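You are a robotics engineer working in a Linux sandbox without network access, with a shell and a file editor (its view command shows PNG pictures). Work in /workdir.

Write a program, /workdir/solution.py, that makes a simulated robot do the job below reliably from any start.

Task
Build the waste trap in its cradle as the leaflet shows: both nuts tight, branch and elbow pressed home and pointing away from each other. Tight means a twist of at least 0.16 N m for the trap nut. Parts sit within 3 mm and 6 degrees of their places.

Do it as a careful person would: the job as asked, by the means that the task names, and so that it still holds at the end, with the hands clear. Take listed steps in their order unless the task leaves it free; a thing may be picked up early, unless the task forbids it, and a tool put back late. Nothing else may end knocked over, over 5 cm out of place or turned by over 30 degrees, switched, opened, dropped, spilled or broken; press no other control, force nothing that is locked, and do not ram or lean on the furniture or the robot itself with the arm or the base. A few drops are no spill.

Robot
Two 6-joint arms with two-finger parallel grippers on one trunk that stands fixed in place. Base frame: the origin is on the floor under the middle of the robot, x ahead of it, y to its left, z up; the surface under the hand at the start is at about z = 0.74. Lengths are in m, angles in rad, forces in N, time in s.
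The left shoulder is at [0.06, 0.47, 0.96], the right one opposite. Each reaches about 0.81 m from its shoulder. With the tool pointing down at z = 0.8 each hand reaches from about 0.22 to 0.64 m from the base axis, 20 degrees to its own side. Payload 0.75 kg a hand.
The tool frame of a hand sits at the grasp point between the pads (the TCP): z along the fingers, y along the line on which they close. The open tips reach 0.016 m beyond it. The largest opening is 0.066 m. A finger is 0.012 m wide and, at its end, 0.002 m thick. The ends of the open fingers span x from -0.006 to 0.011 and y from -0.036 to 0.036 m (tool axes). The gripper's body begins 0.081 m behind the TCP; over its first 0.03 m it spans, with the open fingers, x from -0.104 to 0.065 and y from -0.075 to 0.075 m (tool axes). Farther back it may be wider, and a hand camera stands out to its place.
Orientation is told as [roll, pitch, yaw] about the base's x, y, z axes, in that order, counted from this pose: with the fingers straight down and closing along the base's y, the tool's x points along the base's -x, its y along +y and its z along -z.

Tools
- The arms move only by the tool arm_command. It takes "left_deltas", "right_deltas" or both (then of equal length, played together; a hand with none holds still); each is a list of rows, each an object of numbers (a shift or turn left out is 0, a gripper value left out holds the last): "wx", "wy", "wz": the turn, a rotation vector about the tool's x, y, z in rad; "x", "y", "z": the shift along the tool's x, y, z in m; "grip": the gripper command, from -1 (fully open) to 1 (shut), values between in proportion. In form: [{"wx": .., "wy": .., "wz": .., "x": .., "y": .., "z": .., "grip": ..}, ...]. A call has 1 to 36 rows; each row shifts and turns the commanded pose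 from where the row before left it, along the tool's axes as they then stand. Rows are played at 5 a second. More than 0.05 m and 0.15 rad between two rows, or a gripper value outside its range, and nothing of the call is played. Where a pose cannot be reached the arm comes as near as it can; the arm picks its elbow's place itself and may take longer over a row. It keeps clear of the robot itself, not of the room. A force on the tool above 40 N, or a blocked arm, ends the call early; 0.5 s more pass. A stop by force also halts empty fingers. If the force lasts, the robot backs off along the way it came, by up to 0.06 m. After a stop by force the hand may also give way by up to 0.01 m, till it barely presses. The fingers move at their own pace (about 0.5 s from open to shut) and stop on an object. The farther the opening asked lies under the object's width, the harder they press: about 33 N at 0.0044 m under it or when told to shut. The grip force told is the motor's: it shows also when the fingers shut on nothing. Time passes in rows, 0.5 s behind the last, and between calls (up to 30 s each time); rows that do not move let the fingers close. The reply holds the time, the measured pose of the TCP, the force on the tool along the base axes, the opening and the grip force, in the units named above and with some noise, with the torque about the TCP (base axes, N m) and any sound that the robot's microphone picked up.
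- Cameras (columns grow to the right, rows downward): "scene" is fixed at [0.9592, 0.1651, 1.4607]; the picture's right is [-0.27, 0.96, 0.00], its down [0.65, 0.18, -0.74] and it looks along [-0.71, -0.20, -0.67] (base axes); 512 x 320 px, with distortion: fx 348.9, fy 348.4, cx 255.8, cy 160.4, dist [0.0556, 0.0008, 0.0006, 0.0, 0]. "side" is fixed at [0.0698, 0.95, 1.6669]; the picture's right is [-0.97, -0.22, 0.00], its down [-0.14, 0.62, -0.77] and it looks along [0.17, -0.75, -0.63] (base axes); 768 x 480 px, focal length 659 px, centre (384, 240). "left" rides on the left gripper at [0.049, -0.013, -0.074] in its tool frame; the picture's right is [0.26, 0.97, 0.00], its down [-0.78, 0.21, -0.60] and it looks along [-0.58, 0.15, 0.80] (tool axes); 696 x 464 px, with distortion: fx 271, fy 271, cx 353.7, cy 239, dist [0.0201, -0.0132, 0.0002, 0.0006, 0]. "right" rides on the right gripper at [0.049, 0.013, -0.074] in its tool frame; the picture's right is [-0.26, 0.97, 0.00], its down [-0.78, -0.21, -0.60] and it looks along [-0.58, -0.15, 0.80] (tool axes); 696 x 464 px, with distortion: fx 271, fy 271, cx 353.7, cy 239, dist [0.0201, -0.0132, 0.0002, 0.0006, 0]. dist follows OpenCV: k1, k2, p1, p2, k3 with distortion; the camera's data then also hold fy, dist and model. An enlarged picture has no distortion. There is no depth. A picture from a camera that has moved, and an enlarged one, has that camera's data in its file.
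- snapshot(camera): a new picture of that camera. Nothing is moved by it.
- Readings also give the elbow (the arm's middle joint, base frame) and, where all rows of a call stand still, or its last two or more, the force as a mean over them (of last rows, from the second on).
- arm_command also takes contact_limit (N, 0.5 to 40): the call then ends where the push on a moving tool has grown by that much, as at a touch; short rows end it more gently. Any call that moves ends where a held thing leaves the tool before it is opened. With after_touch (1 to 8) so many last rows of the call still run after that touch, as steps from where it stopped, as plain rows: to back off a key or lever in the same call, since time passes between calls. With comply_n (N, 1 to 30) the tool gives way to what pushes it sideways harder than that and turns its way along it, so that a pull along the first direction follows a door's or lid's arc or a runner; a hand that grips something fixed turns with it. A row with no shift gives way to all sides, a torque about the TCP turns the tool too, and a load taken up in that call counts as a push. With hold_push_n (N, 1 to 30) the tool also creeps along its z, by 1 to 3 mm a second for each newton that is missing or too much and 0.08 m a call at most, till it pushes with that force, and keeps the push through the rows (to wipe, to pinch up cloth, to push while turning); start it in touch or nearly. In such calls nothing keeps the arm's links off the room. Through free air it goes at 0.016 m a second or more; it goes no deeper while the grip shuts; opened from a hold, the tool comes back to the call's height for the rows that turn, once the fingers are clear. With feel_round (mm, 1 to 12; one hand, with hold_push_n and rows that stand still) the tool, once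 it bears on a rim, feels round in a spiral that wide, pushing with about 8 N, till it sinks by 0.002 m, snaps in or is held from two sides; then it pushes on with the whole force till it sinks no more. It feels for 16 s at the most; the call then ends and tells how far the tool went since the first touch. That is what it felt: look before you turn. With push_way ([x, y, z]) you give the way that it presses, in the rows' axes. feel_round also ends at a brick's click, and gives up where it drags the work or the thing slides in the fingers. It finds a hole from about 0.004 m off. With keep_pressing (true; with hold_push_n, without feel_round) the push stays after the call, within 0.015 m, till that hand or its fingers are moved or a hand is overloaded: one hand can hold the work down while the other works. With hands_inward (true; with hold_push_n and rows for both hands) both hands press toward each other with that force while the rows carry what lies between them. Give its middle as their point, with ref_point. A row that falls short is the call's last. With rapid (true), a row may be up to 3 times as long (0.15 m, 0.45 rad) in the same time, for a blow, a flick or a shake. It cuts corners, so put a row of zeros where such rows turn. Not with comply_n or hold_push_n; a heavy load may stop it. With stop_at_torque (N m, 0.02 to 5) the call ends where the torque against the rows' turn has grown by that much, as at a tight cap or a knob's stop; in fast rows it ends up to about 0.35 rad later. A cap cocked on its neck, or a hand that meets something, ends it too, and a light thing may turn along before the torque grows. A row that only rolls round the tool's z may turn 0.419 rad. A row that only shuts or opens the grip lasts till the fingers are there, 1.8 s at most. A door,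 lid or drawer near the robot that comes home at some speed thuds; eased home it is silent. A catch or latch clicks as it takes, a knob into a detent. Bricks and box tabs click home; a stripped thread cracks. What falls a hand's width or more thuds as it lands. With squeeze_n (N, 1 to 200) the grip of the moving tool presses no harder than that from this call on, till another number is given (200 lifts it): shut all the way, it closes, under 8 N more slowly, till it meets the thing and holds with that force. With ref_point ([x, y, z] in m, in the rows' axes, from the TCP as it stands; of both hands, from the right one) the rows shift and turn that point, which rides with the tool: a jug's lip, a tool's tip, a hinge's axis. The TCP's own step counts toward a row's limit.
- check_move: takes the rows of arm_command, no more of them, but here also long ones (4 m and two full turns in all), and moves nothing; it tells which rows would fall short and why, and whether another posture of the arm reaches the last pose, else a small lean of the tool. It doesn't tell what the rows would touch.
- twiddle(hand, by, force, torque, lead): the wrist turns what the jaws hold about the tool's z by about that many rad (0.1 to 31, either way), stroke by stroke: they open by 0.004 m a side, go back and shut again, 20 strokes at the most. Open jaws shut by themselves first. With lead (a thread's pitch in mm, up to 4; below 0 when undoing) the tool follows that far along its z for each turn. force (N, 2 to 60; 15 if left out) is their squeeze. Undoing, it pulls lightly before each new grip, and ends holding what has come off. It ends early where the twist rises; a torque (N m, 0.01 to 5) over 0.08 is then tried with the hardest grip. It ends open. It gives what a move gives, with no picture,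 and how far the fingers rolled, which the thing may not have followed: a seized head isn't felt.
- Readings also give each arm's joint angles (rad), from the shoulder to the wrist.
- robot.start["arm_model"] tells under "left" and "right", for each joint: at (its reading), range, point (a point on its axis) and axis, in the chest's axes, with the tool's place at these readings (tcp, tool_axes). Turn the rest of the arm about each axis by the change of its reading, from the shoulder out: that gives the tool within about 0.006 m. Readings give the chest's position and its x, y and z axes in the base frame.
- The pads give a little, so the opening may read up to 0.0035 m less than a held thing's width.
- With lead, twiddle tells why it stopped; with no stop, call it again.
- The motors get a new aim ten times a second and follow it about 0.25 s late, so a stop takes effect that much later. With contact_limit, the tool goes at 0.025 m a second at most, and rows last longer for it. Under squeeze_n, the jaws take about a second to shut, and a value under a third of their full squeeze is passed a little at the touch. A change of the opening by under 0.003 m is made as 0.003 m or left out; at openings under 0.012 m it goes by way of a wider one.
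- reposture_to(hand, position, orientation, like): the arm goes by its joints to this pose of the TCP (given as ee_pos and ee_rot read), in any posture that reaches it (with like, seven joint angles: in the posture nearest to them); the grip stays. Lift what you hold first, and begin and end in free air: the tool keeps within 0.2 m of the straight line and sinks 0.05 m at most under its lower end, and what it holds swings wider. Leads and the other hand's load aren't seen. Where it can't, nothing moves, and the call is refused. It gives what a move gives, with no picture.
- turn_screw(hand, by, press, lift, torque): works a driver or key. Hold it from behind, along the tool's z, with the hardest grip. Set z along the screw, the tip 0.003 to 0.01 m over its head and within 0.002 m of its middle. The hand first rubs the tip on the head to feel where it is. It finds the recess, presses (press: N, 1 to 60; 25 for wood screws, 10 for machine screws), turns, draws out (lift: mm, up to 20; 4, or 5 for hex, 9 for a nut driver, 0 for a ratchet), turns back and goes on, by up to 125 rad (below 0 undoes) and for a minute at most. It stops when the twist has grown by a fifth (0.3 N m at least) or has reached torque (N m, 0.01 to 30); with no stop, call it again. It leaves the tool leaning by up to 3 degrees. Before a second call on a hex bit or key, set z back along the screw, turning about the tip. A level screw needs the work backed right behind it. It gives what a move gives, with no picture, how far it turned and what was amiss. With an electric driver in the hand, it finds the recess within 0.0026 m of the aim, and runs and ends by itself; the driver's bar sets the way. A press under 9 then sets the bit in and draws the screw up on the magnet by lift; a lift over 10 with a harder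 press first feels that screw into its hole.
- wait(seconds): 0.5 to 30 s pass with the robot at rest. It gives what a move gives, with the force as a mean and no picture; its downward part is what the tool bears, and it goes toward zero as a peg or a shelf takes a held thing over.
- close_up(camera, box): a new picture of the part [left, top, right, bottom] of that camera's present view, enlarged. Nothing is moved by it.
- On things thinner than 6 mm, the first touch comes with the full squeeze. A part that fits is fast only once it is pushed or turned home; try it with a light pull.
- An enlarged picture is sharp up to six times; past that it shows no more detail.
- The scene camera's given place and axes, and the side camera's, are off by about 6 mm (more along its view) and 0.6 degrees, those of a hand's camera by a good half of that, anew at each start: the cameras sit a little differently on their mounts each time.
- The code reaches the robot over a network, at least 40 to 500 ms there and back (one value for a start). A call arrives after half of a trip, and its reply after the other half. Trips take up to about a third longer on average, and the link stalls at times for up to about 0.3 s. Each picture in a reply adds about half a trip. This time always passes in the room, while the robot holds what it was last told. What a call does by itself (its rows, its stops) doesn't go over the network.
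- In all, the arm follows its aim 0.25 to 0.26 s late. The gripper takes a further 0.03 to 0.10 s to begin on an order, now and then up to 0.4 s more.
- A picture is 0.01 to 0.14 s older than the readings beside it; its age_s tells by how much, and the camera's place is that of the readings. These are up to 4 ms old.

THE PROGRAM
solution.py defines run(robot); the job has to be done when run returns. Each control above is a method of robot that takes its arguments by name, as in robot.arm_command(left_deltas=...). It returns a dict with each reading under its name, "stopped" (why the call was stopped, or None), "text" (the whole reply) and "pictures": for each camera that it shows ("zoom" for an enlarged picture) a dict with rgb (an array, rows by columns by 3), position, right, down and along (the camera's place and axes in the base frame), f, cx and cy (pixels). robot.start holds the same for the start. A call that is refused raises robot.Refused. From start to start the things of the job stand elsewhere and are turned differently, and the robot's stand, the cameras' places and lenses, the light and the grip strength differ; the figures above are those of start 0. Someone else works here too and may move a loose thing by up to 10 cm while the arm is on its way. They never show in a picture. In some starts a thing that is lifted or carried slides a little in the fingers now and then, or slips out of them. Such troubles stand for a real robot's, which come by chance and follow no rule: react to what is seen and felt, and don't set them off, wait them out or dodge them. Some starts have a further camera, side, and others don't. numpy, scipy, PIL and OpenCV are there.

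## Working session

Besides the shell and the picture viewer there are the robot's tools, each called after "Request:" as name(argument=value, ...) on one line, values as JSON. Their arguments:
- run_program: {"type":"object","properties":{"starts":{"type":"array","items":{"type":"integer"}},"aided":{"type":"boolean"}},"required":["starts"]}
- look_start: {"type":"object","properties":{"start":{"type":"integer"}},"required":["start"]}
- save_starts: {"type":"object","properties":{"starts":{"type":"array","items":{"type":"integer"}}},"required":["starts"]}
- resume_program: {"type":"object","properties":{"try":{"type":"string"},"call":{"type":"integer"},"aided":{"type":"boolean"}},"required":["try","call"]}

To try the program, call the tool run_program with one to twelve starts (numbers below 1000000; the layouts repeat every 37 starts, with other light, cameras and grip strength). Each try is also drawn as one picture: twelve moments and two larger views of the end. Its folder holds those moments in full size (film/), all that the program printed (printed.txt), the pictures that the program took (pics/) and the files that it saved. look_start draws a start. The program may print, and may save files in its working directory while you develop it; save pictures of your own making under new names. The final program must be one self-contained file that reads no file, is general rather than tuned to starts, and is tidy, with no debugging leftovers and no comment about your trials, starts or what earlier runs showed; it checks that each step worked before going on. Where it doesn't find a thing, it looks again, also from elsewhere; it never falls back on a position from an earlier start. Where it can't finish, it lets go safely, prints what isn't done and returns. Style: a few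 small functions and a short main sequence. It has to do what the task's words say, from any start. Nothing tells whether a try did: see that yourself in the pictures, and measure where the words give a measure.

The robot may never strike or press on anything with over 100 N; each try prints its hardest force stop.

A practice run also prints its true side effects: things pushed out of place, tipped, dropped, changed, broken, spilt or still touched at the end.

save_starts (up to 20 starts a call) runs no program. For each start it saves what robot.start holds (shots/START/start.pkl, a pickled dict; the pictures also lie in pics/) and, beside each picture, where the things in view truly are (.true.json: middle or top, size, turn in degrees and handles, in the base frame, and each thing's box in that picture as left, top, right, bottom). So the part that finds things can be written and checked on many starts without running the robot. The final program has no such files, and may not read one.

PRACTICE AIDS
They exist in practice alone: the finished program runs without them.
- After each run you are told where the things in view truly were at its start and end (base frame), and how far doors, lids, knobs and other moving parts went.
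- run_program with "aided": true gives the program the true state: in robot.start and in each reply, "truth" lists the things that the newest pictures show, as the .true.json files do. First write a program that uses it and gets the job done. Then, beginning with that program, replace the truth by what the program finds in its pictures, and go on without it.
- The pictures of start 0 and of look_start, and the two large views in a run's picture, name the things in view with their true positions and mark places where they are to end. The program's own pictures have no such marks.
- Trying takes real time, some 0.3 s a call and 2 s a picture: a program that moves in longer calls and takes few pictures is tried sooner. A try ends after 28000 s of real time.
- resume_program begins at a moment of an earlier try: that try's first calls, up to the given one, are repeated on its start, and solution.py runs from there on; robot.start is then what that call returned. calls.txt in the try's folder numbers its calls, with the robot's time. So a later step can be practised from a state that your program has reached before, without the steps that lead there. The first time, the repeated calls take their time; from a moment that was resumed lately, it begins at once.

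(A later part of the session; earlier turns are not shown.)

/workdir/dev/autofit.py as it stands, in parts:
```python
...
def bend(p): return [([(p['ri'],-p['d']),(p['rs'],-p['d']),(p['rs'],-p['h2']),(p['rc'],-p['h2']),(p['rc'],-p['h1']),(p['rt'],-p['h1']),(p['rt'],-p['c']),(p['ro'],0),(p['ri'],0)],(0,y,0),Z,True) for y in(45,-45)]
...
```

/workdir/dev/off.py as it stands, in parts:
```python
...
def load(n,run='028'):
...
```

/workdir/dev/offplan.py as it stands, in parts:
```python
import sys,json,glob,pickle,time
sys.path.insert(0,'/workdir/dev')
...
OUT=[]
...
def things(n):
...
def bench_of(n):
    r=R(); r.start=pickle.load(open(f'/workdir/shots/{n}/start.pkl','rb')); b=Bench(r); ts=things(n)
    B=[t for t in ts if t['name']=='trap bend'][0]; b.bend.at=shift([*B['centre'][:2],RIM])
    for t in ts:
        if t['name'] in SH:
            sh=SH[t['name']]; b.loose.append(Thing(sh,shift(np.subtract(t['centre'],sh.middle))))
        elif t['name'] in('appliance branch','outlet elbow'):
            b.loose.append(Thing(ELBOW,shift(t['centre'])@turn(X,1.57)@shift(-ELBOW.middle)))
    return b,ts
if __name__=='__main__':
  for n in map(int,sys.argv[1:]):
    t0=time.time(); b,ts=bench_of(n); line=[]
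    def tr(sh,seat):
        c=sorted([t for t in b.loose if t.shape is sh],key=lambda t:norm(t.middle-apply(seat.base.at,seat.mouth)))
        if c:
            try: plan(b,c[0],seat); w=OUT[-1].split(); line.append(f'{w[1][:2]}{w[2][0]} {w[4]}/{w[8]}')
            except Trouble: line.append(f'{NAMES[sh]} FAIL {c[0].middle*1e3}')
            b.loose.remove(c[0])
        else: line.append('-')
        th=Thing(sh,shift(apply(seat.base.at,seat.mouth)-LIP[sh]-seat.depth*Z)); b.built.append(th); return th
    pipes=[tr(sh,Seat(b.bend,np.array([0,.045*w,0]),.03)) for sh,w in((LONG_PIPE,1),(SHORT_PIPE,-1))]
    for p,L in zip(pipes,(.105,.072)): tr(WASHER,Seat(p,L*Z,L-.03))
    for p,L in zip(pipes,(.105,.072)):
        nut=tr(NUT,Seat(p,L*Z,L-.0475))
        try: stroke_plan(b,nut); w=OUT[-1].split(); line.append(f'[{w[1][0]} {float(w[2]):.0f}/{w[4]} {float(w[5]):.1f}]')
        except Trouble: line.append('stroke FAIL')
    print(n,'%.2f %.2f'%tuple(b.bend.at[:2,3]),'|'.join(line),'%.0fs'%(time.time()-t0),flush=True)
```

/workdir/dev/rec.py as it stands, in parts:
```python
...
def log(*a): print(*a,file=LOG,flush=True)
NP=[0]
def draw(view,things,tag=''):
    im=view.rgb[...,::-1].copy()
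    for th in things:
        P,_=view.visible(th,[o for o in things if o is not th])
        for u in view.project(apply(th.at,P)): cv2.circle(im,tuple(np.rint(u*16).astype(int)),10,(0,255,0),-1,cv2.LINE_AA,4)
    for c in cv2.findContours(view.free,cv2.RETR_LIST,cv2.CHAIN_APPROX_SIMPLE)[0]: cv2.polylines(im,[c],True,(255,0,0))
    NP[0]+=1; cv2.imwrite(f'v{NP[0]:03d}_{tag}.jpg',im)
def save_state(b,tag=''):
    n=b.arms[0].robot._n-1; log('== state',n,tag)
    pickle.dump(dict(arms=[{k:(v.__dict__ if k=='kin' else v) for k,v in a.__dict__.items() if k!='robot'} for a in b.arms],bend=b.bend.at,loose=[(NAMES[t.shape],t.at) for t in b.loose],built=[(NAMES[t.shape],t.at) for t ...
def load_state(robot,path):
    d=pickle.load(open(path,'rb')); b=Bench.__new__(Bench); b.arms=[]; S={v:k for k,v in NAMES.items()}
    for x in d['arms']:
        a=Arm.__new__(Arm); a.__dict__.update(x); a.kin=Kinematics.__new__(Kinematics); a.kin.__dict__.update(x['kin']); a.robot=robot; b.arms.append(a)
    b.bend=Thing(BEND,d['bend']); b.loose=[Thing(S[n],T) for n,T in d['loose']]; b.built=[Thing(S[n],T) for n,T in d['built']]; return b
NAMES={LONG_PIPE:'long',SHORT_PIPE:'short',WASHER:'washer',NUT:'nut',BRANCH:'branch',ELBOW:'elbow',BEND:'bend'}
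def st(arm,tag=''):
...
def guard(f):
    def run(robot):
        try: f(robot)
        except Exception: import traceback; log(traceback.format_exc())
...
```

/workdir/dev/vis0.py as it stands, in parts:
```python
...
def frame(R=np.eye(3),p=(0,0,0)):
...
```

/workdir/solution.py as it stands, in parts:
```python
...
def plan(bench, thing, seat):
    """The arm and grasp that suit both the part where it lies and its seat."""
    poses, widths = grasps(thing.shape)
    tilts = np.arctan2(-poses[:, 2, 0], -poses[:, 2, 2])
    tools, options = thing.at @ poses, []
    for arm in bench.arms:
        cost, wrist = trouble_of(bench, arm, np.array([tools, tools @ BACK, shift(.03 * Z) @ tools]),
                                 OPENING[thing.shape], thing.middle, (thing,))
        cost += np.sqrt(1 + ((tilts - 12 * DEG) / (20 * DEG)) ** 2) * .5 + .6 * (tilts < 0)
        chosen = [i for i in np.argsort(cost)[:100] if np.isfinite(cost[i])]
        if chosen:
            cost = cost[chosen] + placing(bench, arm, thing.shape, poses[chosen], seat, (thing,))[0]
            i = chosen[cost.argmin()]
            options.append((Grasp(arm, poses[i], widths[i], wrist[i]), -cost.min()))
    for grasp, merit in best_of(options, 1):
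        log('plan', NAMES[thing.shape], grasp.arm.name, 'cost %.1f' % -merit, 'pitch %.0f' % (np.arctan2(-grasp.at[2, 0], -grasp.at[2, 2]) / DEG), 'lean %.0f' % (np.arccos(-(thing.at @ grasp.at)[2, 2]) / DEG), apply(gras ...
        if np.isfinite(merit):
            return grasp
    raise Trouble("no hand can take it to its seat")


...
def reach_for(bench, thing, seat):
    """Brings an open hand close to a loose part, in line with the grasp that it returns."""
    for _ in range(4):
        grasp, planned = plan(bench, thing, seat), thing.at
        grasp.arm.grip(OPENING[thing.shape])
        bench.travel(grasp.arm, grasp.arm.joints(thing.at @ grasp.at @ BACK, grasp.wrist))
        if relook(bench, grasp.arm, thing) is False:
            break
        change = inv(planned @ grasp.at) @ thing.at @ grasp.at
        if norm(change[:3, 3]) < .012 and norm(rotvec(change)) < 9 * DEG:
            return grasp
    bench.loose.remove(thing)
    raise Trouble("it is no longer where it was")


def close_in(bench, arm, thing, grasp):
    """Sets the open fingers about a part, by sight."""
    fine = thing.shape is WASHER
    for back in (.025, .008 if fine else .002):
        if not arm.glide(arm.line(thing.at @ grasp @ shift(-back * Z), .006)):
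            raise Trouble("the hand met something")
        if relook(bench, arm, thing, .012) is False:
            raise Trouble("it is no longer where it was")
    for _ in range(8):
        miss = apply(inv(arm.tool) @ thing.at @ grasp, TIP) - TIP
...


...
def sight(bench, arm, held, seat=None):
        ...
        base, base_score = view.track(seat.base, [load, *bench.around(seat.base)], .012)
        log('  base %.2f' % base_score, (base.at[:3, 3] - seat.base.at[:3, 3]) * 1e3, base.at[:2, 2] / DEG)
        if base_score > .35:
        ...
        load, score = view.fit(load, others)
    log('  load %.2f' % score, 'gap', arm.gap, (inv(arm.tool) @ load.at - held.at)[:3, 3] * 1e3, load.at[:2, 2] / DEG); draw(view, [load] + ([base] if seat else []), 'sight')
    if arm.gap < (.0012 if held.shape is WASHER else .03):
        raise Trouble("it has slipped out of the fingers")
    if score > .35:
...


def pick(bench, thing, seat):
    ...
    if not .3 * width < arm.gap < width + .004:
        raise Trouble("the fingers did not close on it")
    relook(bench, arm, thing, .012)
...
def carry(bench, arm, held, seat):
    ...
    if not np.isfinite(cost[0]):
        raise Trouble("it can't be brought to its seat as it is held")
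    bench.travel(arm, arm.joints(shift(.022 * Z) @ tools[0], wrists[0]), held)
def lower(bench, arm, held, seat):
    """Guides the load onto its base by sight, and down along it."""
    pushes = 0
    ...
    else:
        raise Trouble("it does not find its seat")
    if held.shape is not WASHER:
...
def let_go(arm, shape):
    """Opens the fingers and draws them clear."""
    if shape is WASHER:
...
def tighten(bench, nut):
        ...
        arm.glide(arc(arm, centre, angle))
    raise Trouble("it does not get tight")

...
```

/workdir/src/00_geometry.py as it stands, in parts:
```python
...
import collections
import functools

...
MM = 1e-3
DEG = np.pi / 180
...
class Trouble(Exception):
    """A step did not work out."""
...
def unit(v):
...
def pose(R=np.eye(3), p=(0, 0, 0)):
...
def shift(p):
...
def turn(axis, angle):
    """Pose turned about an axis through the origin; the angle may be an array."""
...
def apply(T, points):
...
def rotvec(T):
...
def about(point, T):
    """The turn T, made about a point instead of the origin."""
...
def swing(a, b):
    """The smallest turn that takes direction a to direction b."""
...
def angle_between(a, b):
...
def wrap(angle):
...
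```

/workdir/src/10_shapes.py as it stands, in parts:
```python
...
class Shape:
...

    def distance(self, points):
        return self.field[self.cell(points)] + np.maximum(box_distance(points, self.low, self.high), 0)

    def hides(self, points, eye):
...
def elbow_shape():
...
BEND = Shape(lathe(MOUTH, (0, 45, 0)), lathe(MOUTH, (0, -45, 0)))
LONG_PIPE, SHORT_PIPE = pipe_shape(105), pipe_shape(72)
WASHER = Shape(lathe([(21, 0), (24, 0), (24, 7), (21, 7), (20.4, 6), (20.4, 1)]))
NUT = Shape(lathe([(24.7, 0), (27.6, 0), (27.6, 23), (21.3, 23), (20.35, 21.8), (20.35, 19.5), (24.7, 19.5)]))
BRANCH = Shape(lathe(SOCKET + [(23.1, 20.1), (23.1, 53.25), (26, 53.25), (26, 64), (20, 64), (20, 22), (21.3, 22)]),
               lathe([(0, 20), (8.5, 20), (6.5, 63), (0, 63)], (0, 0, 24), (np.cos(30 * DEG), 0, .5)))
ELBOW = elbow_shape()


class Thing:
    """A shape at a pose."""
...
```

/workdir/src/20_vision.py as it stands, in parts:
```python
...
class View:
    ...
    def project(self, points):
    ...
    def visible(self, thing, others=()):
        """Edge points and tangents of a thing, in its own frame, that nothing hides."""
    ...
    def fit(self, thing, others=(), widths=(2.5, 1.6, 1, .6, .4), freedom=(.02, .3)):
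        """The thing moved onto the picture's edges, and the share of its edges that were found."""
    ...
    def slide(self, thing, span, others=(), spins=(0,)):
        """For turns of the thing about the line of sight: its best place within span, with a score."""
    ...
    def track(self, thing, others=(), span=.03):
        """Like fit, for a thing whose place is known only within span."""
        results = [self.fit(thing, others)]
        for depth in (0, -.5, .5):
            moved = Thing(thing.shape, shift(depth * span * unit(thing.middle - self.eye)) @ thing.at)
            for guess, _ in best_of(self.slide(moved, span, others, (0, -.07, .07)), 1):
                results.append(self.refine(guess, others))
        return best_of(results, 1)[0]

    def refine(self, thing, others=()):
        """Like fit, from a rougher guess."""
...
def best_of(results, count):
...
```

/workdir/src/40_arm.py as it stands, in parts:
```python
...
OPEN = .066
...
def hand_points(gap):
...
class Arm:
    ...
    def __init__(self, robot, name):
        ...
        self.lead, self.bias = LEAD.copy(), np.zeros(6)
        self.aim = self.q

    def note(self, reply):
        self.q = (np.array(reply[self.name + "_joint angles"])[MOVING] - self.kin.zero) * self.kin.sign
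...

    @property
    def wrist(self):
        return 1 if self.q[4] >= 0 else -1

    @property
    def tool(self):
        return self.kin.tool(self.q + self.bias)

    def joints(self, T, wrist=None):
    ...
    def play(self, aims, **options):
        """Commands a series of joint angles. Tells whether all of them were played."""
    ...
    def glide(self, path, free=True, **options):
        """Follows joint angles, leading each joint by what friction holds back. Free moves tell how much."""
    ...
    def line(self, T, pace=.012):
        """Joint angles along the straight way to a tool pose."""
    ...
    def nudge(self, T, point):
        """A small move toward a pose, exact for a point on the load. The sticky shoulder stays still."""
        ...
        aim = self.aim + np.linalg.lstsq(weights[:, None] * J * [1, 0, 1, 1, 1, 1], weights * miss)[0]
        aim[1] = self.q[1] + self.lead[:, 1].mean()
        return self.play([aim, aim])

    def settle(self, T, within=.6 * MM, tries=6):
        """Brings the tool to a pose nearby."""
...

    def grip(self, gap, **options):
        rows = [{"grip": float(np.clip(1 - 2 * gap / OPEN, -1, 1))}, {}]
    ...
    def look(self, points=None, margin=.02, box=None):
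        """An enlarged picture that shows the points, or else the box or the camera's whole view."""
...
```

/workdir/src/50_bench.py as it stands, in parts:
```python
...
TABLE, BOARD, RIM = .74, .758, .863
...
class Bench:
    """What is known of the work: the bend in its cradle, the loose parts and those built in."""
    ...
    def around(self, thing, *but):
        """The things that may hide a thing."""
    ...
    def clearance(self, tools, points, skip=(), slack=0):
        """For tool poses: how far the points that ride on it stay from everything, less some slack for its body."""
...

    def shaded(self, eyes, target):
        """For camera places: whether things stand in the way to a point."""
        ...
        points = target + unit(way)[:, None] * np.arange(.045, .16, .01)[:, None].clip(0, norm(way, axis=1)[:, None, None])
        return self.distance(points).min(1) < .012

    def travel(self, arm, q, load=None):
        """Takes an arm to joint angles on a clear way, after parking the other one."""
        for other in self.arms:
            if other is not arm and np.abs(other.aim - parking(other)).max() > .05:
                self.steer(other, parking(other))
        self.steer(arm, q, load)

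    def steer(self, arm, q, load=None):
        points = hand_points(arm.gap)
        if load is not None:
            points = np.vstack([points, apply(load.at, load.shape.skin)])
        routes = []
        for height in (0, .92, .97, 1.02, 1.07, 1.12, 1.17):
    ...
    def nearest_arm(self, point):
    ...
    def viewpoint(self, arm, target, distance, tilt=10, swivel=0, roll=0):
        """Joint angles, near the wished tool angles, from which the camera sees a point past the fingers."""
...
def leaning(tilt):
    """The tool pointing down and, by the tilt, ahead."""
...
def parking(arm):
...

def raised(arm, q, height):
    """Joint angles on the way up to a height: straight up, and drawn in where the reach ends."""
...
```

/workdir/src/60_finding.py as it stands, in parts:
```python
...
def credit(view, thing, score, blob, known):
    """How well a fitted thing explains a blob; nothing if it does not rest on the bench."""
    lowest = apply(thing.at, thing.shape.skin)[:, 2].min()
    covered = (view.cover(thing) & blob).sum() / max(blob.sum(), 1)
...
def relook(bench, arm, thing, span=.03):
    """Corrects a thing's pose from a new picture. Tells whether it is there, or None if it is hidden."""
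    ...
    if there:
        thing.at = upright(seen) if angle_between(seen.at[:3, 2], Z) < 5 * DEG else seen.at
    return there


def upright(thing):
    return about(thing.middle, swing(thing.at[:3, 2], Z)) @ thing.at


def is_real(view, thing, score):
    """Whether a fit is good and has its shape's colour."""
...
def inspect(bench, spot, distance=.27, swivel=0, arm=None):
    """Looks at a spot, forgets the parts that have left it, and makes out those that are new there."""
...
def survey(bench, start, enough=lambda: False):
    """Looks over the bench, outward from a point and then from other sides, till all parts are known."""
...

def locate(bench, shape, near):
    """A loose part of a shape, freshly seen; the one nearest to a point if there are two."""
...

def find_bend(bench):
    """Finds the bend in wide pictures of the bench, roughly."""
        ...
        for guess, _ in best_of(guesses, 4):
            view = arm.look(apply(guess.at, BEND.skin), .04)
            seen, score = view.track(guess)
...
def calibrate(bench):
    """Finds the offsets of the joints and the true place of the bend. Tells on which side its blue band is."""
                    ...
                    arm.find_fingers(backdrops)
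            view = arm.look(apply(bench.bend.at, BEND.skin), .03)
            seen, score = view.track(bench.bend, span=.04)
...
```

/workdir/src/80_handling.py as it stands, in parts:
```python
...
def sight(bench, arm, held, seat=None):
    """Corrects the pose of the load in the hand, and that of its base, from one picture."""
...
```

View /tmp/m.png

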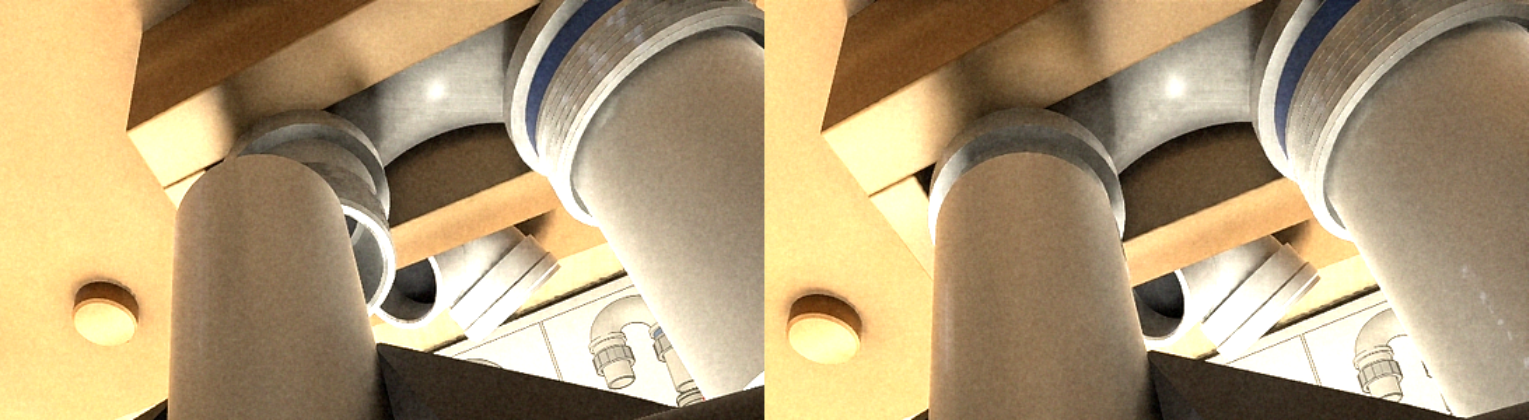

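```bash
cd /workdir
python3 - <<'E'
import pickle,glob,numpy as np
np.set_printoptions(precision=3,suppress=True)
for n in (0,1,2,4):
    f=sorted(glob.glob(f'/workdir/runs/030_start{n}/state*.pkl'),key=lambda s:int(s.split('state')[1][:-4]))[-1]
    d=pickle.load(open(f,'rb'))
    for k,T in d['loose']:
        if k in('branch','elbow'): print(n,k,T[:3,3],'up in part frame',T[2,:3],'zaxis yaw %.0f'%np.degrees(np.arctan2(T[1,2],T[0,2])),'xaxis yaw %.0f'%np.degrees(np.arctan2(T[1,0],T[0,0])))
E
python3 - <<'E'
import sys; sys.path.insert(0,'/workdir/dev')
from offplan import *
import collections
for name in('appliance branch','outlet elbow','trap nut','long pipe','short pipe'):
    print(name,sorted(collections.Counter((t['tilt'],t['centre'][2]) for n in range(37) for t in things(n) if t['name']==name).items()))
E
```

```text
0 branch [0.219 0.063 0.782] up in part frame [-0.958  0.285  0.025] zaxis yaw -47 xaxis yaw 38
0 elbow [ 0.354 -0.254  0.801] up in part frame [ 0.685  0.253 -0.683] zaxis yaw 130 xaxis yaw 158
1 branch [0.29  0.038 0.784] up in part frame [-0.297 -0.954  0.037] zaxis yaw 84 xaxis yaw -5
1 elbow [0.149 0.163 0.749] up in part frame [-0.04   0.162  0.986] zaxis yaw -78 xaxis yaw -1
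2 branch [0.381 0.154 0.787] up in part frame [-0.198 -0.978 -0.07 ] zaxis yaw 81 xaxis yaw -10
appliance branch [((66, 0.769), 1), ((68, 0.768), 1), ((68, 0.769), 1), ((70, 0.763), 1), ((87, 0.777), 1), ((88, 0.772), 1), ((88, 0.777), 26), ((88, 0.782), 1), ((93, 0.777), 1), ((112, 0.77), 1), ((113, 0.77), 1), ((113, 0.775), 1)]
outlet elbow [((99, 0.781), 1), ((101, 0.762), 7), ((101, 0.78), 2), ((114, 0.775), 1), ((118, 0.781), 1), ((121, 0.781), 4), ((133, 0.782), 21)]
trap nut [((0, 0.769), 71), ((28, 0.763), 2), ((30, 0.764), 1)]
long pipe [((0, 0.81), 37)]
short pipe [((0, 0.794), 37)]
```

```bash
cd /workdir && python3 - <<'E'
def sub(f,a,b):
    s=open(f).read(); assert a in s,(f,a); open(f,'w').write(s.replace(a,b,1))
# vision: prefer the plain fit
sub('src/20_vision.py','''        """Like fit, for a thing whose place is known only within span."""
        results = [self.fit(thing, others)]
        for depth in (0, -.5, .5):
            moved = Thing(thing.shape, shift(depth * span * unit(thing.middle - self.eye)) @ thing.at)
            for guess, _ in best_of(self.slide(moved, span, others, (0, -.07, .07)), 1):
                results.append(self.refine(guess, others))
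        return best_of(results, 1)[0]
''','''        """Like fit, for a thing whose place is known only within span."""
        best = self.fit(thing, others)
        for depth in (0, -.5, .5) if best[1] < .8 else ():
            moved = Thing(thing.shape, shift(depth * span * unit(thing.middle - self.eye)) @ thing.at)
            for guess, _ in best_of(self.slide(moved, span, others, (0, -.07, .07)), 1):
                best = max(best, self.refine(guess, others), key=lambda result: result[1] - .03 * (result is not best))
        return best
''')
sub('src/40_arm.py','''        self.aim = self.q

    def note''','''        self.aim, self.nudged, self.load = self.q, None, None

    def note''')
sub('src/40_arm.py','''        aim[1] = self.q[1] + self.lead[:, 1].mean()
        return self.play([aim, aim])
''','''        if self.aim is not self.nudged:
            aim[1] = self.q[1] + self.lead[:, 1].mean()
        self.play([aim, aim])
        self.nudged = self.aim
''')
s=open('src/40_arm.py').read()
a=s.index('    def settle('); b=s.index('    def grip(')
open('src/40_arm.py','w').write(s[:a]+s[b:])
sub('src/50_bench.py','''    def shaded(self, eyes, target):''','''    def shaded(self, eyes, target, skip=()):''')
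sub('src/50_bench.py','''self.distance(points).min(1) < .012''','''self.distance(points, skip).min(1) < .012''')
sub('src/50_bench.py','''    def travel(self, arm, q, load=None):''','''    def travel(self, arm, q):''')
sub('src/50_bench.py','''        self.steer(arm, q, load)

    def steer(self, arm, q, load=None):
        points = hand_points(arm.gap)
        if load is not None:
            points = np.vstack([points, apply(load.at, load.shape.skin)])
''','''        self.steer(arm, q)

    def steer(self, arm, q):
        points = np.vstack([hand_points(arm.gap), *([arm.load.skin] if arm.load else [])])
''')
sub('src/10_shapes.py','''    def distance(self, points):
        return self.shape.distance(apply(inv(self.at), points))
''','''    @property
    def skin(self):
        return apply(self.at, self.shape.skin)

    def distance(self, points):
        return self.shape.distance(apply(inv(self.at), points))
''')
sub('src/10_shapes.py','''ELBOW = elbow_shape()
''','''ELBOW = elbow_shape()
''')
import re
for f in ('src/20_vision.py','src/60_finding.py'):
    s=open(f).read()
    s=s.replace('apply(thing.at, thing.shape.skin)','thing.skin').replace('apply(guess.at, BEND.skin)','guess.skin').replace('apply(bench.bend.at, BEND.skin)','bench.bend.skin')
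    open(f,'w').write(s)
sub('src/60_finding.py','''        thing.at = upright(seen) if angle_between(seen.at[:3, 2], Z) < 5 * DEG else seen.at
    return there


def upright(thing):
    return about(thing.middle, swing(thing.at[:3, 2], Z)) @ thing.at
''','''        thing.at = steadied(seen, thing.at)
    return there


def steadied(thing, before):
    """A fitted pose, set upright if it nearly is, and without a turn that leaves the shape the same."""
    axis = thing.at[:3, 2]
    if thing.shape in (LONG_PIPE, SHORT_PIPE, WASHER) and axis @ [-.3, 0, 1] < 0:
        axis = -axis
    R = thing.at if thing.shape in (BRANCH, ELBOW) else before
    R = swing(R[:3, 2], Z if angle_between(axis, Z) < 4 * DEG else axis) @ pose(R[:3, :3])
    return shift(thing.middle) @ R @ shift(-thing.shape.middle)
''')
s=open('src/60_finding.py').read()
a=s.index('def locate('); b=s.index('def find_bend(')
s=s[:a]+'''def locate(bench, shape, near, suits):
    """A loose part of a shape, freshly seen; of two, one that suits, or the nearer one to a point."""
    def loose():
        return [thing for thing in bench.loose if thing.shape is shape]

    for _ in range(3):
        survey(bench, near, loose)
        if not loose():
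            break
        thing = min(loose(), key=lambda thing: norm(thing.middle - near) - suits(thing))
        inspect(bench, thing.middle, .2)
        if thing in bench.loose:
            return thing
        near = thing.middle
    raise Trouble("it is nowhere to be seen")


'''+s[b:]
open('src/60_finding.py','w').write(s)
E
cat > src/70_planning.py <<'E'

# ---------------------------------------------------------------- choosing a grasp

# A part meets its base at the point `mouth` (in the base's frame) in the pose `rest`, and goes `depth` farther.
Seat = collections.namedtuple("Seat", "base mouth depth rest", defaults=[np.eye(4)])
Grasp = collections.namedtuple("Grasp", "arm at width wrist")

AROUND = turn(Z, np.arange(0, 360, 15) * DEG)
BACK = shift(-.045 * Z)
PAD, TIP = np.array([[3, 0, 5], [4, 0, 16]]) * MM
STATIONS = {  # round stretches that the pads can hold: middle, axis, diameter, turns about the axis
    LONG_PIPE: [((0, 0, 84), Z, 40, AROUND), ((0, 0, 62), Z, 40, AROUND)], SHORT_PIPE: [((0, 0, 53), Z, 40, AROUND)],
    WASHER: [], NUT: [((0, 0, 15), Z, 56, AROUND)],
    BRANCH: [((0, 0, 12), Z, 50, AROUND), ((0, 0, 32), Z, 46, AROUND), ((0, 0, 57), Z, 52, AROUND)],
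    ELBOW: [((0, 0, 12), Z, 50, AROUND), ((35, 0, 46), X, 48, AROUND), ((8, 0, 38), Z, 45, AROUND[::12])]}
WALLS = {WASHER: [(22.2, 3.2, 3.6)], NUT: [(24, 13, 7.2)]}  # walls to pinch: radius, the tips' height, thickness


def opening(width):
    return min(width + .016, OPEN)


def tips_at(point, tilts):
    """Leaning tool poses that have the fingertips' lowest corner at a point."""
    return shift(point) @ leaning(tilts) @ shift(-TIP - np.outer(np.tanh(4 * tilts), X) * 2.5 * MM)


@functools.cache
def grasps(shape):
    """For each width at which a part can be held: the tool poses for it, in the part's frame."""
    families = []
    for middle, axis, width, turns in STATIONS[shape]:
        tools = (shift(np.multiply(middle, MM)) @ swing(Z, axis) @ turns[:, None]
                 @ leaning(np.arange(-180, 180, 7.5) * DEG) @ shift(-PAD)).reshape(-1, 4, 4)
        tools = tools[shape.distance(apply(tools, hand_points((width + 2) * MM))).min(1) > 0]
        for back in (0, .012, .024, .036):
            tools = tools[shape.distance(apply(tools, hand_points(opening(width * MM)) - back * Z)).min(1) > .0025]
        families.append((width * MM, tools))
    for radius, height, thickness in np.multiply(WALLS.get(shape, []), MM):
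        pinches = np.concatenate([tips_at([0, y, height], np.arange(-30, 46, 7.5) * DEG) for y in (radius, -radius)])
        families.append((thickness, (AROUND[:, None] @ pinches).reshape(-1, 4, 4)))
    return families


def pitch(grasp):
    return np.arctan2(-grasp[..., 2, 0], -grasp[..., 2, 2])


def trouble_of(bench, arm, stages, gap, target, skip=(), wrists=(1, -1)):
    """For series of tool poses (stages x options): how awkward each is, and the wrist's better bend."""
    ease = np.array([arm.kin.ease(stages, wrist).min(0) for wrist in wrists])
    cost = np.where(ease.max(0) > .15, 3 * (1 - ease.max(0).clip(0, 1.2) / 1.2) ** 2, np.inf)
    for stage in stages[:2]:
        reached = np.isfinite(cost)
        if reached.any():
            room = bench.clearance(stage[reached], hand_points(gap), skip, slack=.008)
            cost[reached] += np.where(room > -.002, ((.012 - room).clip(0) / .009) ** 2, np.inf)
    reached = np.isfinite(cost)
    cameras = stages[0][reached] @ arm.mount
    _, down, along = apply(inv(cameras), target).T
    cost[reached] += 1.5 * bench.shaded(cameras[:, :3, 3], target, skip) + 8 * (-down / along - .45).clip(0, .5)
    return cost, np.array(wrists)[ease.argmax(0)]


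def placing(bench, arm, grasp, width, seat, skip=()):
    """For grasps: how awkward the best way to the seat is, with the tool's pose at its mouth and the wrist's bend."""
    mouth = apply(seat.base.at, seat.mouth)
    tools = (shift(mouth) @ AROUND[:, None] @ seat.rest @ grasp).reshape(-1, 4, 4)
    deep = shift(-seat.depth * Z) @ tools
    if width < .005:
        deep, skip = tools, (*skip, seat.base)
    cost, wrist = trouble_of(bench, arm, np.array([deep, deep @ BACK, shift(.02 * Z) @ tools]), opening(width),
                             mouth - (mouth - deep[:, :3, 3].mean(0)) * 0 - seat.depth * Z * (width > .005), skip)
    cost = cost.reshape(len(AROUND), -1) + (seat.rest[0, 0] < 1) * .3 * (1 - AROUND[:, :1, 0])
    best = cost.argmin(0) * len(grasp) + np.arange(len(grasp))
    return cost.min(0), tools[best], wrist[best]


def plan(bench, thing, seat):
    """The arm and grasp that suit both the part where it lies and its seat, if there are any."""
    best, least = None, np.inf
    for arm, (width, poses) in itertools.product(bench.arms, grasps(thing.shape)):
        tools = thing.at @ poses
        cost, wrist = trouble_of(bench, arm, np.array([tools, tools @ BACK, shift(.03 * Z) @ tools]), opening(width),
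                                 thing.middle, (thing,))
        cost += .5 * np.hypot(1, pitch(poses) / (20 * DEG) - .6) + .6 * (pitch(poses) < 0) + 3 * (width < .01)
        chosen = [i for i in np.argsort(cost)[:60] if cost[i] < least]
        if chosen:
            cost = cost[chosen] + placing(bench, arm, poses[chosen], width, seat, (thing,))[0]
            if cost.min() < least:
                i, least = chosen[cost.argmin()], cost.min()
                best = Grasp(arm, poses[i], width, wrist[i])
    if best: log('plan', NAMES[thing.shape], best.arm.name, 'cost %.1f' % least, 'pitch %.0f' % (pitch(best.at) / DEG), 'lean %.0f' % (angle_between((thing.at @ best.at)[:3, 2], -Z) / DEG), apply(best.at, PAD) * 1e3, best.wrist)
    return best


def swing_plan(bench, thing, angle):
    """The grasp from above that turns an upright part farthest toward an angle, and how far."""
    best, most, angles = None, -np.inf, np.linspace(0, angle, int(abs(angle) / (20 * DEG)) + 2)
    for arm, (width, poses) in itertools.product(bench.arms, grasps(thing.shape)[:len(STATIONS[thing.shape])]):
        poses = poses[(pitch(poses) > -.1) & (poses[:, 2, 2] < -.6) & (np.abs(poses[:, 2, 1]) < .1)]
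        tools = thing.at @ turn(Z, angles)[:, None] @ poses
        stages = np.array([tools, tools @ BACK]).reshape(2, -1, 4, 4)
        cost = trouble_of(bench, arm, stages, opening(width), thing.middle, (thing,), (1,))[0].reshape(len(angles), -1)
        cost[1:][np.abs(np.diff(arm.joints(tools, 1), axis=0)).max(-1) > .9] = np.inf
        merit = (4 * np.sqrt(angles / angle)[:, None] - np.maximum.accumulate(cost) - pitch(poses)
                 - 60 * norm(apply(poses, PAD)[:, :2], axis=1))[1:]
        if merit.size and merit.max() > most:
            (step, i), most = np.unravel_index(merit.argmax(), merit.shape), merit.max()
            best = Grasp(arm, poses[i], width, 1), angles[step + 1]
    if not best:
        raise Trouble("no hand can turn it")
    log('swing', NAMES[thing.shape], best[0].arm.name, '%.0f of %.0f' % (best[1] / DEG, angle / DEG), 'pitch %.0f' % (pitch(best[0].at) / DEG), '%.1f' % most, apply(best[0].at, PAD) * 1e3)
    return best


def spare_seats(bench, thing):
    """Free places on the board for a part, upright or lying as it does; the handiest first."""
    spots = np.array([[x, y, BOARD - RIM] for x in np.arange(-.16, .09, .02) for y in np.arange(-.3, .31, .02)])
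    places = apply(bench.bend.at, spots)
    room = bench.distance(places[:, None] + apply(AROUND[:, None], [[.025, 0, .007], [.05, 0, .007]]).reshape(-1, 3))
    spots = spots[np.argsort(norm(places[:, :2] - [.33, 0], axis=1) + (room.min(1) < .0065))]
    lying = turn(Z, np.pi - np.arctan2(thing.at[1, 2], thing.at[0, 2])) @ pose(thing.at[:3, :3])
    lying = shift([*-apply(lying, thing.shape.middle)[:2], -apply(lying, thing.shape.skin)[:, 2].min()]) @ lying
    return [Seat(bench.bend, spot, 0, rest) for rest in (np.eye(4), lying) for spot in spots[:24:4]]
E
sed -i 's/^import functools/import functools\nimport itertools/' src/00_geometry.py
python3 - <<'E'
f='/workdir/src/70_planning.py'; s=open(f).read()
s=s.replace('''    deep = shift(-seat.depth * Z) @ tools
    if width < .005:
        deep, skip = tools, (*skip, seat.base)
    cost, wrist = trouble_of(bench, arm, np.array([deep, deep @ BACK, shift(.02 * Z) @ tools]), opening(width),
                             mouth - (mouth - deep[:, :3, 3].mean(0)) * 0 - seat.depth * Z * (width > .005), skip)
''','''    depth, skip = (0, (*skip, seat.base)) if width < .005 else (seat.depth, skip)
    deep = shift(-depth * Z) @ tools
    cost, wrist = trouble_of(bench, arm, np.array([deep, deep @ BACK, shift(.02 * Z) @ tools]), opening(width),
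                             mouth - depth * Z, skip)
''')
open(f,'w').write(s)
E
cat > src/80_handling.py <<'E'

# ---------------------------------------------------------------- picking and placing

def approach(bench, thing, grasp):
    """Brings an open hand close to a part, in line with a grasp. Tells whether the part is still as it was."""
    planned = thing.at @ grasp.at
    grasp.arm.grip(opening(grasp.width))
    bench.travel(grasp.arm, grasp.arm.joints(planned @ BACK, grasp.wrist))
    if relook(bench, grasp.arm, thing) is False:
        raise Trouble("it is no longer where it was")
    change = inv(planned) @ thing.at @ grasp.at
    return norm(change[:3, 3]) < .012 and norm(rotvec(change)) < 9 * DEG


def close_in(bench, thing, grasp):
    """Sets the open fingers about a part."""
    for back in (.022, .004 if grasp.width < .01 else 0):
        if not grasp.arm.glide(grasp.arm.line(thing.at @ grasp.at @ shift(-back * Z), .006)):
            raise Trouble("the hand met something")
        if back > .01 and relook(bench, grasp.arm, thing, .012) is False:
            raise Trouble("it is no longer where it was")
    align(bench, thing, grasp)


def align(bench, thing, grasp):
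    """Nudges the fingers till they are seen at their place about a part."""
    arm, within = grasp.arm, np.array([2.5, 2, .7] if grasp.width < .005 else [2, 2.5, 2.5]) * MM
    for _ in range(8):
        relook(bench, arm, thing, .012)
        miss = apply(inv(arm.tool) @ thing.at @ grasp.at, TIP) - TIP
        log('  miss', miss * 1e3)
        if (np.abs(miss) < within).all():
            return
        arm.nudge(thing.at @ grasp.at, apply(arm.tool, TIP))


def clasp(grasp, squeeze=200):
    grasp.arm.grip(0, squeeze_n=squeeze); st(grasp.arm, 'shut')
    if not max(grasp.width - .009, .001) < grasp.arm.gap < grasp.width + .004:
        raise Trouble("the fingers did not close on it")


def carried(arm):
    """The load where it is now."""
    if arm.gap < .001:
        arm.load = None
        raise Trouble("it has slipped out of the fingers")
    return Thing(arm.load.shape, arm.tool @ arm.load.at)


def sight(bench, arm, seat=None):
    """Corrects the load's pose in the hand from a picture. Tells where that shows the seat's mouth."""
    load = carried(arm)
    others, mouth = bench.around(load), apply(seat.base.at, seat.mouth) if seat else load.middle
    view = arm.look(np.vstack([load.skin, mouth + WASHER.skin - .02 * Z]), .015)
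    results = [view.fit(load, others)]
    for angle in np.array([0, -12, 12, -25, 25]) * DEG if results[0][1] < .65 else ():
        pivot = arm.tool @ about(PAD, turn(Y, angle)) @ inv(arm.tool)
        results.append(view.track(Thing(load.shape, pivot @ load.at), others, .012))
    load, score = best_of(results, 1)[0]
    log('  load %.2f' % score, 'gap', arm.gap, (inv(arm.tool) @ load.at - arm.load.at)[:3, 3] * 1e3, load.at[:2, 2] / DEG)
    if score > .4:
        arm.load.at = inv(arm.tool) @ load.at
    if seat:
        others = [load, *bench.around(seat.base)]
        base, score = (view.fit(seat.base, others, freedom=(.002, .008)) if seat.base is bench.bend else
                       view.track(seat.base, others, .008))
        log('  base %.2f' % score, (apply(base.at, seat.mouth) - mouth) * 1e3, base.at[:2, 2] / DEG)
        mouth = apply(base.at, seat.mouth) if score > .3 else mouth
    draw(view, [load] + ([base] if seat else []), 'sight', bench)
    return mouth


def pick(bench, thing, seat):
    """Lifts a loose part in a grasp that suits a seat. Returns the arm."""
    for _ in range(4):
        grasp = plan(bench, thing, seat)
        if not grasp:
            raise Trouble("no hand can take it to its seat")
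        if approach(bench, thing, grasp):
            break
    arm = grasp.arm
    close_in(bench, thing, grasp)
    clasp(grasp)
    bench.loose.remove(thing)
    arm.load = Thing(thing.shape, inv(arm.tool) @ thing.at)
    arm.glide(arm.line(shift(.03 * Z) @ arm.tool))
    sight(bench, arm)
    return arm


def carry(bench, arm, seats):
    """Brings the load over the first of the seats that it can get to, and returns that seat."""
    for seat in seats:
        cost, tools, wrists = placing(bench, arm, inv(arm.load.at)[None], arm.gap, seat)
        if np.isfinite(cost[0]):
            log('carry', cost, wrists, 'lean %.0f' % (angle_between(tools[0, :3, 2], -Z) / DEG), 'yaw %.0f' % (yaw_of(tools[0] @ arm.load.at) / DEG))
            bench.travel(arm, arm.joints(shift(.022 * Z) @ tools[0], wrists[0]))
            return seat
    raise Trouble("it can't be brought to its seat as it is held")


def lower(bench, arm, seat):
    """Guides the load onto its base by sight, and down along it."""
    pushes, soft = 0, arm.load.shape is WASHER
    for _ in range(24):
        mouth, load = sight(bench, arm, seat), carried(arm)
        lip = (load.at @ inv(seat.rest))[:3, 3]
        aside, height = norm((lip - mouth)[:2]), lip[2] - mouth[2]
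        over = shift(mouth - lip) @ about(lip, swing(load.at[:3, 2], Z)) @ arm.tool
        log('lower', (lip - mouth) * 1e3, ((arm.aim - arm.q) * 1e3).round())
        if height < (-.0025 + .0006 * pushes if soft else -.003) and aside < .003:
            break
        if height > .009 or aside > .005 or pushes > 2:
            arm.glide(arm.line(shift((.005 if height > .009 else .012) * Z) @ over, .004), free=height > .002)
            pushes = 0
        elif aside > .001:
            arm.nudge(shift(.002 * Z) @ over, lip)
        else:
            arm.nudge(shift(-.004 * Z) @ over, lip)
            pushes += 1
    else:
        raise Trouble("it does not find its seat")
    if not soft:
        arm.glide(arm.line(shift(-seat.depth * Z) @ over, .004), free=False); st(arm, 'down')


def let_go(arm):
    """Opens the fingers and draws them clear."""
    pinch, arm.load = arm.gap < .01, None
    arm.grip(arm.gap + .009 if pinch else opening(arm.gap + .002))
    arm.glide(arm.line(shift(.03 * Z) @ arm.tool if pinch else arm.tool @ BACK, .006), free=False)


def put_down(bench, arm, seats):
    """Sets the load on the board, as a loose part."""
    seat = carry(bench, arm, seats)
    sight(bench, arm)
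    load = carried(arm)
    level = about(load.middle, swing(load.at[:3, :3] @ seat.rest[2, :3], Z))
    arm.glide(arm.line(shift((BOARD - apply(level, load.skin)[:, 2].min()) * Z) @ level @ arm.tool, .004), free=False)
    bench.loose.append(carried(arm))
    let_go(arm)


def free_hands(bench):
    """Leaves the hands empty and clear of the work."""
    for arm in bench.arms:
        try:
            if arm.load:
                arm.glide(arm.line(shift(.03 * Z) @ arm.tool, .006), free=False)
                put_down(bench, arm, spare_seats(bench, carried(arm)))
        except Trouble:
            pass
        if not is_parked(arm):
            let_go(arm)
            bench.steer(arm, parking(arm))


def on_seat(bench, shape, seat, turned):
    """Looks for a part on its base. Returns it, if it is there, and how far it is short of its place."""
    mouth = apply(seat.base.at, seat.mouth)
    arm = bench.nearest_arm(mouth)
    arm.grip(OPEN)
    bench.travel(arm, bench.viewpoint(arm, mouth - .3 * seat.depth * Z, .19, 20))
    poses = [pose(turned[:3, :3], mouth - depth * Z) @ shift(seat.rest[:3, 3])
             for depth in np.arange(seat.depth + .002, -.003, -.005)]
    view, others = arm.look(apply(np.array(poses)[[0, -1]], shape.skin).reshape(-1, 3), .02), bench.around(seat.base)
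    seen, score = best_of([view.fit(Thing(shape, at), [seat.base, *others], (4, 2.5, 1.6, 1, .6, .4), (.004, .3))
                           for at in poses], 1)[0]
    offset = (seen.at @ inv(seat.rest))[:3, 3] - mouth
    log('SEAT', NAMES[shape], '%.2f' % score, (offset + seat.depth * Z) * 1e3, seen.at[:2, 2] / DEG); draw(view, [seen], 'seat', bench)
    if not is_real(view, seen, score):
        return None, np.inf
    return seen, offset[2] + seat.depth if norm(offset[:2]) < .007 and offset[2] < -.002 else np.inf


def install(bench, shape, seat):
    """Finds a part and sets it on its base. Returns it, and how far it is short of its place."""
    for _ in range(8):
        turned = None
        try:
            thing = locate(bench, shape, apply(seat.base.at, seat.mouth), lambda part: bool(plan(bench, part, seat)))
            if not plan(bench, thing, seat):
                relay(bench, thing)
                continue
            arm = pick(bench, thing, seat)
            carry(bench, arm, [seat])
            turned = carried(arm).at
            lower(bench, arm, seat)
            turned = carried(arm).at
            let_go(arm)
        except Trouble as trouble:
            log('TROUBLE', NAMES[shape], trouble); print('trouble', NAMES[shape], trouble)
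            free_hands(bench)
        if turned is not None:
            thing, short = on_seat(bench, shape, seat, swing(turned[:3, 2], Z) @ turned)
            if thing and short < seat.depth:
                bench.built.append(thing)
                return thing, short
            if thing:
                bench.loose.append(thing)
    raise Trouble("it could not be set on its seat")


def relay(bench, thing):
    """Moves a part to where it is easier to take."""
    seats = spare_seats(bench, thing)
    for i, seat in enumerate(seats):
        if plan(bench, thing, seat):
            log('RELAY', i, seat.mouth); print('relay', NAMES[thing.shape])
            return put_down(bench, pick(bench, thing, seat), seats[i:])
    raise Trouble("no hand can take it")


def shove(bench, washer, seat):
    """Pushes a washer that hangs on its pipe down, with a fingertip on either side of the pipe."""
    pipe, top = seat.base, apply(inv(seat.base.at), washer.skin)[:, 2].max()
    poses = (AROUND[:, None] @ tips_at((top + .004) * Z, np.arange(0, 46, 7.5) * DEG)).reshape(-1, 4, 4)
    tools, down = pipe.at @ poses, shift((seat.mouth[2] - seat.depth + .005 - top) * pipe.at[:3, 2])
    costs = [trouble_of(bench, arm, np.array([down @ tools, tools, tools @ BACK]), .044, washer.middle, (pipe, washer),
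                        (1,))[0] + pitch(poses) - 5 * np.abs(tools[:, :3, 1] @ washer.at[:3, 2]) for arm in bench.arms]
    if not np.isfinite(costs).any():
        raise Trouble("no hand can push it down")
    side, i = np.unravel_index(np.argmin(costs), np.shape(costs))
    grasp = Grasp(bench.arms[side], poses[i], .028, 1)
    approach(bench, pipe, grasp)
    close_in(bench, pipe, grasp)
    grasp.arm.glide(grasp.arm.line(down @ grasp.arm.tool, .004), free=False); st(grasp.arm, 'shoved')
    let_go(grasp.arm)


# ---------------------------------------------------------------- screwing and pressing

def yaw_of(T):
    return np.arctan2(T[1, 0], T[0, 0])


def arc(arm, thing, angle, drop=0):
    """Joint angles that swing the tool about a part's upright axis."""
    parts = np.linspace(0, 1, int(abs(angle) / .12) + 2)[1:]
    return arm.joints(shift(-drop * parts[:, None] * Z) @ about(thing.at[:3, 3], turn(Z, angle * parts)) @ arm.tool)


def tighten(bench, nut):
    """Screws a nut down, stroke by stroke, till two strokes in a row end at a firm twist."""
    grasp, angle = swing_plan(bench, nut, -240 * DEG)
    arm, stops = grasp.arm, 0
    approach(bench, nut, grasp)
    close_in(bench, nut, grasp)
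    for _ in range(int(10 * np.pi / -angle) + 2):
        clasp(grasp, 15)
        path = np.vstack([arm.q, arc(arm, nut, angle, -.003 * angle / (2 * np.pi))])
        stops = 0 if arm.glide(path[1:], free=False, stop_at_torque=.22) else stops + 1
        done = norm(path - arm.q, axis=1).argmin()
        st(arm, 'stroke %d/%d h %.1f' % (done, len(path), (nut.at[2, 3] - RIM) * 1e3))
        arm.grip(OPEN)
        arm.glide(path[done::-1])
        align(bench, nut, grasp)
        if stops > 1 and done < 7 and nut.at[2, 3] < RIM - .007:
            return let_go(arm)
    raise Trouble("it does not get tight")


def twist(bench, thing, yaw):
    """Turns a part on its pipe to a yaw. Ends holding it from above; returns that grasp."""
    for _ in range(6):
        grasp, angle = swing_plan(bench, thing, wrap(yaw - yaw_of(thing.at)) + 1e-6)
        approach(bench, thing, grasp)
        close_in(bench, thing, grasp)
        clasp(grasp)
        for _ in range(4):
            before = grasp.arm.tool
            grasp.arm.glide(arc(grasp.arm, thing, angle), free=False)
            thing.at = grasp.arm.tool @ inv(before) @ thing.at
            relook(bench, grasp.arm, thing, .012)
            angle = wrap(yaw - yaw_of(thing.at)); st(grasp.arm, 'twisted %.1f' % (angle / DEG))
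            if abs(angle) < 1.5 * DEG:
                return grasp
            if abs(angle) > 12 * DEG:
                break
        let_go(grasp.arm)
    raise Trouble("it can't be turned to its place")
E
cat > src/90_main.py <<'E'

# ---------------------------------------------------------------- the job

def fit_washer(bench, seat):
    washer, short = install(bench, WASHER, seat)
    for _ in range(3):
        if short < .007:
            return
        print('shove'); shove(bench, washer, seat)
        bench.built.remove(washer)
        washer, short = on_seat(bench, WASHER, seat, np.eye(4))
        if not np.isfinite(short):
            break
        bench.built.append(washer)
    raise Trouble("it does not go down")


def build(bench):
    find_bend(bench)
    side = calibrate(bench); save_state(bench, 'calibrated')
    pipes = [install(bench, shape, Seat(bench.bend, np.array([0, .045 * way, 0]), .03))[0]
             for shape, way in ((LONG_PIPE, side), (SHORT_PIPE, -side))]; save_state(bench, 'pipes')
    tops = list(zip(pipes, (.105, .072)))
    for pipe, length in tops:
        fit_washer(bench, Seat(pipe, length * Z, length - .03)); save_state(bench, 'washer')
    for pipe, length in tops:
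        nut, _ = install(bench, NUT, Seat(pipe, length * Z, length - .0475, shift(-.0195 * Z))); save_state(bench, 'nut')
        tighten(bench, nut); save_state(bench, 'tight')


def run(robot):
    bench = Bench(robot)
    build(bench)
    free_hands(bench)
E
python3 - <<'E'
def sub(f,a,b):
    s=open(f).read(); assert a in s,(f,a); open(f,'w').write(s.replace(a,b,1))
sub('/workdir/src/50_bench.py','''            if other is not arm and np.abs(other.aim - parking(other)).max() > .05:''','''            if other is not arm and not is_parked(other):''')
sub('/workdir/src/50_bench.py','''def raised(''','''def is_parked(arm):
    return np.abs(arm.aim - parking(arm)).max() < .1


def raised(''')
s=open('/workdir/dev/rec.py').read()
a=s.index('def draw('); b=s.index('def save_state')
s=s[:a]+'''ROBOT=[None]; VIEWS=open('views.pkl','wb')
def draw(view,things,tag='',bench=None):
    im=view.rgb[...,::-1].copy(); n=ROBOT[0]._n-1
    for th in things:
        P,_=view.visible(th,[o for o in things if o is not th]+([o for o in bench.around(th) if norm(o.middle-th.middle)>.015 or o.shape is not th.shape] if bench else []))
        for u in view.project(apply(th.at,P)): cv2.circle(im,tuple(np.rint(u*16).astype(int)),10,(0,255,0),-1,cv2.LINE_AA,4)
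    cv2.imwrite(f'v{n:03d}_{tag}.jpg',im); log('   #',n,tag)
    pickle.dump(dict(n=n,tag=tag,at=view.at,f=view.f,centre=view.centre,tint=view.tint,free=np.packbits(view.free),things=[(NAMES[t.shape],t.at) for t in things],known=[(NAMES[t.shape],t.at) for t in bench.things()] if bench else []),VIEWS); VIEWS.flush()
'''+s[b:]
s=s.replace("if k!='robot'}","if k not in('robot','load')}").replace("a.robot=robot; b.arms.append(a)","a.robot=robot; a.load=a.nudged=None; b.arms.append(a)")
s=s.replace("        try: f(robot)","        ROBOT[0]=robot\n        try: f(robot)")
open('/workdir/dev/rec.py','w').write(s)
s=open('/workdir/dev/offplan.py').read()
a=s.index("        elif t['name'] in('appliance")
s=s[:a]+'''        elif t['name'] in('appliance branch','outlet elbow'):
            sh=BRANCH if 'branch' in t['name'] else ELBOW
            ups=UPS[sh] if sh is BRANCH else UPS[sh][:2] if t['tilt']>110 else UPS[sh][2:]
            R_=turn(Z,rng.uniform(0,6.3))@swing(unit(ups[rng.integers(len(ups))]),Z); T=R_@shift(-sh.middle)
            z=(.74 if t['centre'][2]<.765 else BOARD)-apply(T,sh.skin)[:,2].min()
            b.loose.append(Thing(sh,shift([*t['centre'][:2],z])@T))
    return b,ts
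rng=np.random.default_rng(int(os.environ.get('SEED',0)))
UPS={BRANCH:[(-.29,.955,.03),(-.29,-.955,.03)],ELBOW:[(.685,.253,-.683),(.685,-.253,-.683),(.19,.96,-.19),(.19,-.96,-.19)]}
if __name__=='__main__':
  for n in map(int,sys.argv[1:]):
    t0=time.time(); b,ts=bench_of(n); line=[]
    def tr(sh,seat):
        c=sorted([t for t in b.loose if t.shape is sh],key=lambda t:norm(t.middle-apply(seat.base.at,seat.mouth))-bool(plan(b,t,seat)))
        yaw=np.eye(4)
        if c:
            th=c[0]; s=''
            for k in range(3):
                g=plan(b,th,seat)
                if g:
                    w=OUT[-1].split(); s+=f'{w[1][:2]}{w[2][0]} {w[4]}/{w[6]}/{w[8]}'; 
                    yaw=pose((placing(b,g.arm,g.at[None],g.width,seat,(th,))[1][0]@inv(g.at))[:3,:3]); break
                for sp in spare_seats(b,th):
                    g=plan(b,th,sp)
                    if g: w=OUT[-1].split(); th.at=placing(b,g.arm,g.at[None],g.width,sp,(th,))[1][0]@inv(g.at); s+=f'R{w[2][0]}{w[4]}>'; break
                else: s+=f'{NAMES[sh]} FAIL {th.middle*1e3}'; break
            line.append(s); b.loose.remove(th)
        else: line.append('-')
        th=Thing(sh,shift(apply(seat.base.at,seat.mouth)-seat.depth*Z+seat.rest[:3,3])@yaw); b.built.append(th); return th
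    def sw(th,angle):
        try: g,a=swing_plan(b,th,angle); w=OUT[-1].split(); line.append(f'[{w[2][0]} {w[3]}:{w[5]}/{w[7]}]'); return a
        except Trouble: line.append('swing FAIL'); return angle
    pipes=[tr(sh,Seat(b.bend,np.array([0,.045*w,0]),.03)) for sh,w in((LONG_PIPE,1),(SHORT_PIPE,-1))]
    for p,L in zip(pipes,(.105,.072)): tr(WASHER,Seat(p,L*Z,L-.03))
    for p,L in zip(pipes,(.105,.072)):
        nut=tr(NUT,Seat(p,L*Z,L-.0475,shift(-.0195*Z))); sw(nut,-240*DEG); nut.at=shift(-.009*Z)@nut.at
    for p,L,sh,y in zip(pipes,(.105,.072),(BRANCH,ELBOW),(90*DEG,-90*DEG)):
        th=tr(sh,Seat(p,L*Z,.012,turn(Z,y)))
        for k in range(4):
            a=wrap(y-yaw_of(th.at))+1e-6; d=sw(th,a); th.at=th.at@turn(Z,d)
            if abs(a-d)<.01: break
    print(n,'%.2f %.2f'%tuple(b.bend.at[:2,3]),'|'.join(line[int(os.environ.get('FROM',0)):]),'%.0fs'%(time.time()-t0),flush=True)
'''
s=s.replace('import sys,','import os,sys,')
open('/workdir/dev/offplan.py','w').write(s)
E
export OMP_NUM_THREADS=1; python3 dev/offplan.py 0 3
```

```text
0 0.40 0.00 lol 0.5/7/7|shr 0.6/-0/0|wal 4.4/15/15|war 4.4/15/15|nul 1.8/15/15|[l -185:-240/22]|nur 1.6/-0/0|[r -148:-240/22]|brr 1.4/52/36|[l 45:45/7]|elr 2.4/90/47|[r 0:0/22] 20s
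3 0.55 -0.05 lol 2.0/-37/37|shr 2.1/22/22|war 4.8/37/37|war 4.5/22/22|nut FAIL [627. -91. 769.]|[l -55:-240/45]|Rl2.4>nur 1.8/22/22|[r -92:-240/30]|brl 1.1/52/39|[r 15:15/37]|elr 2.1/82/22|[r 0:0/30] 11s
```

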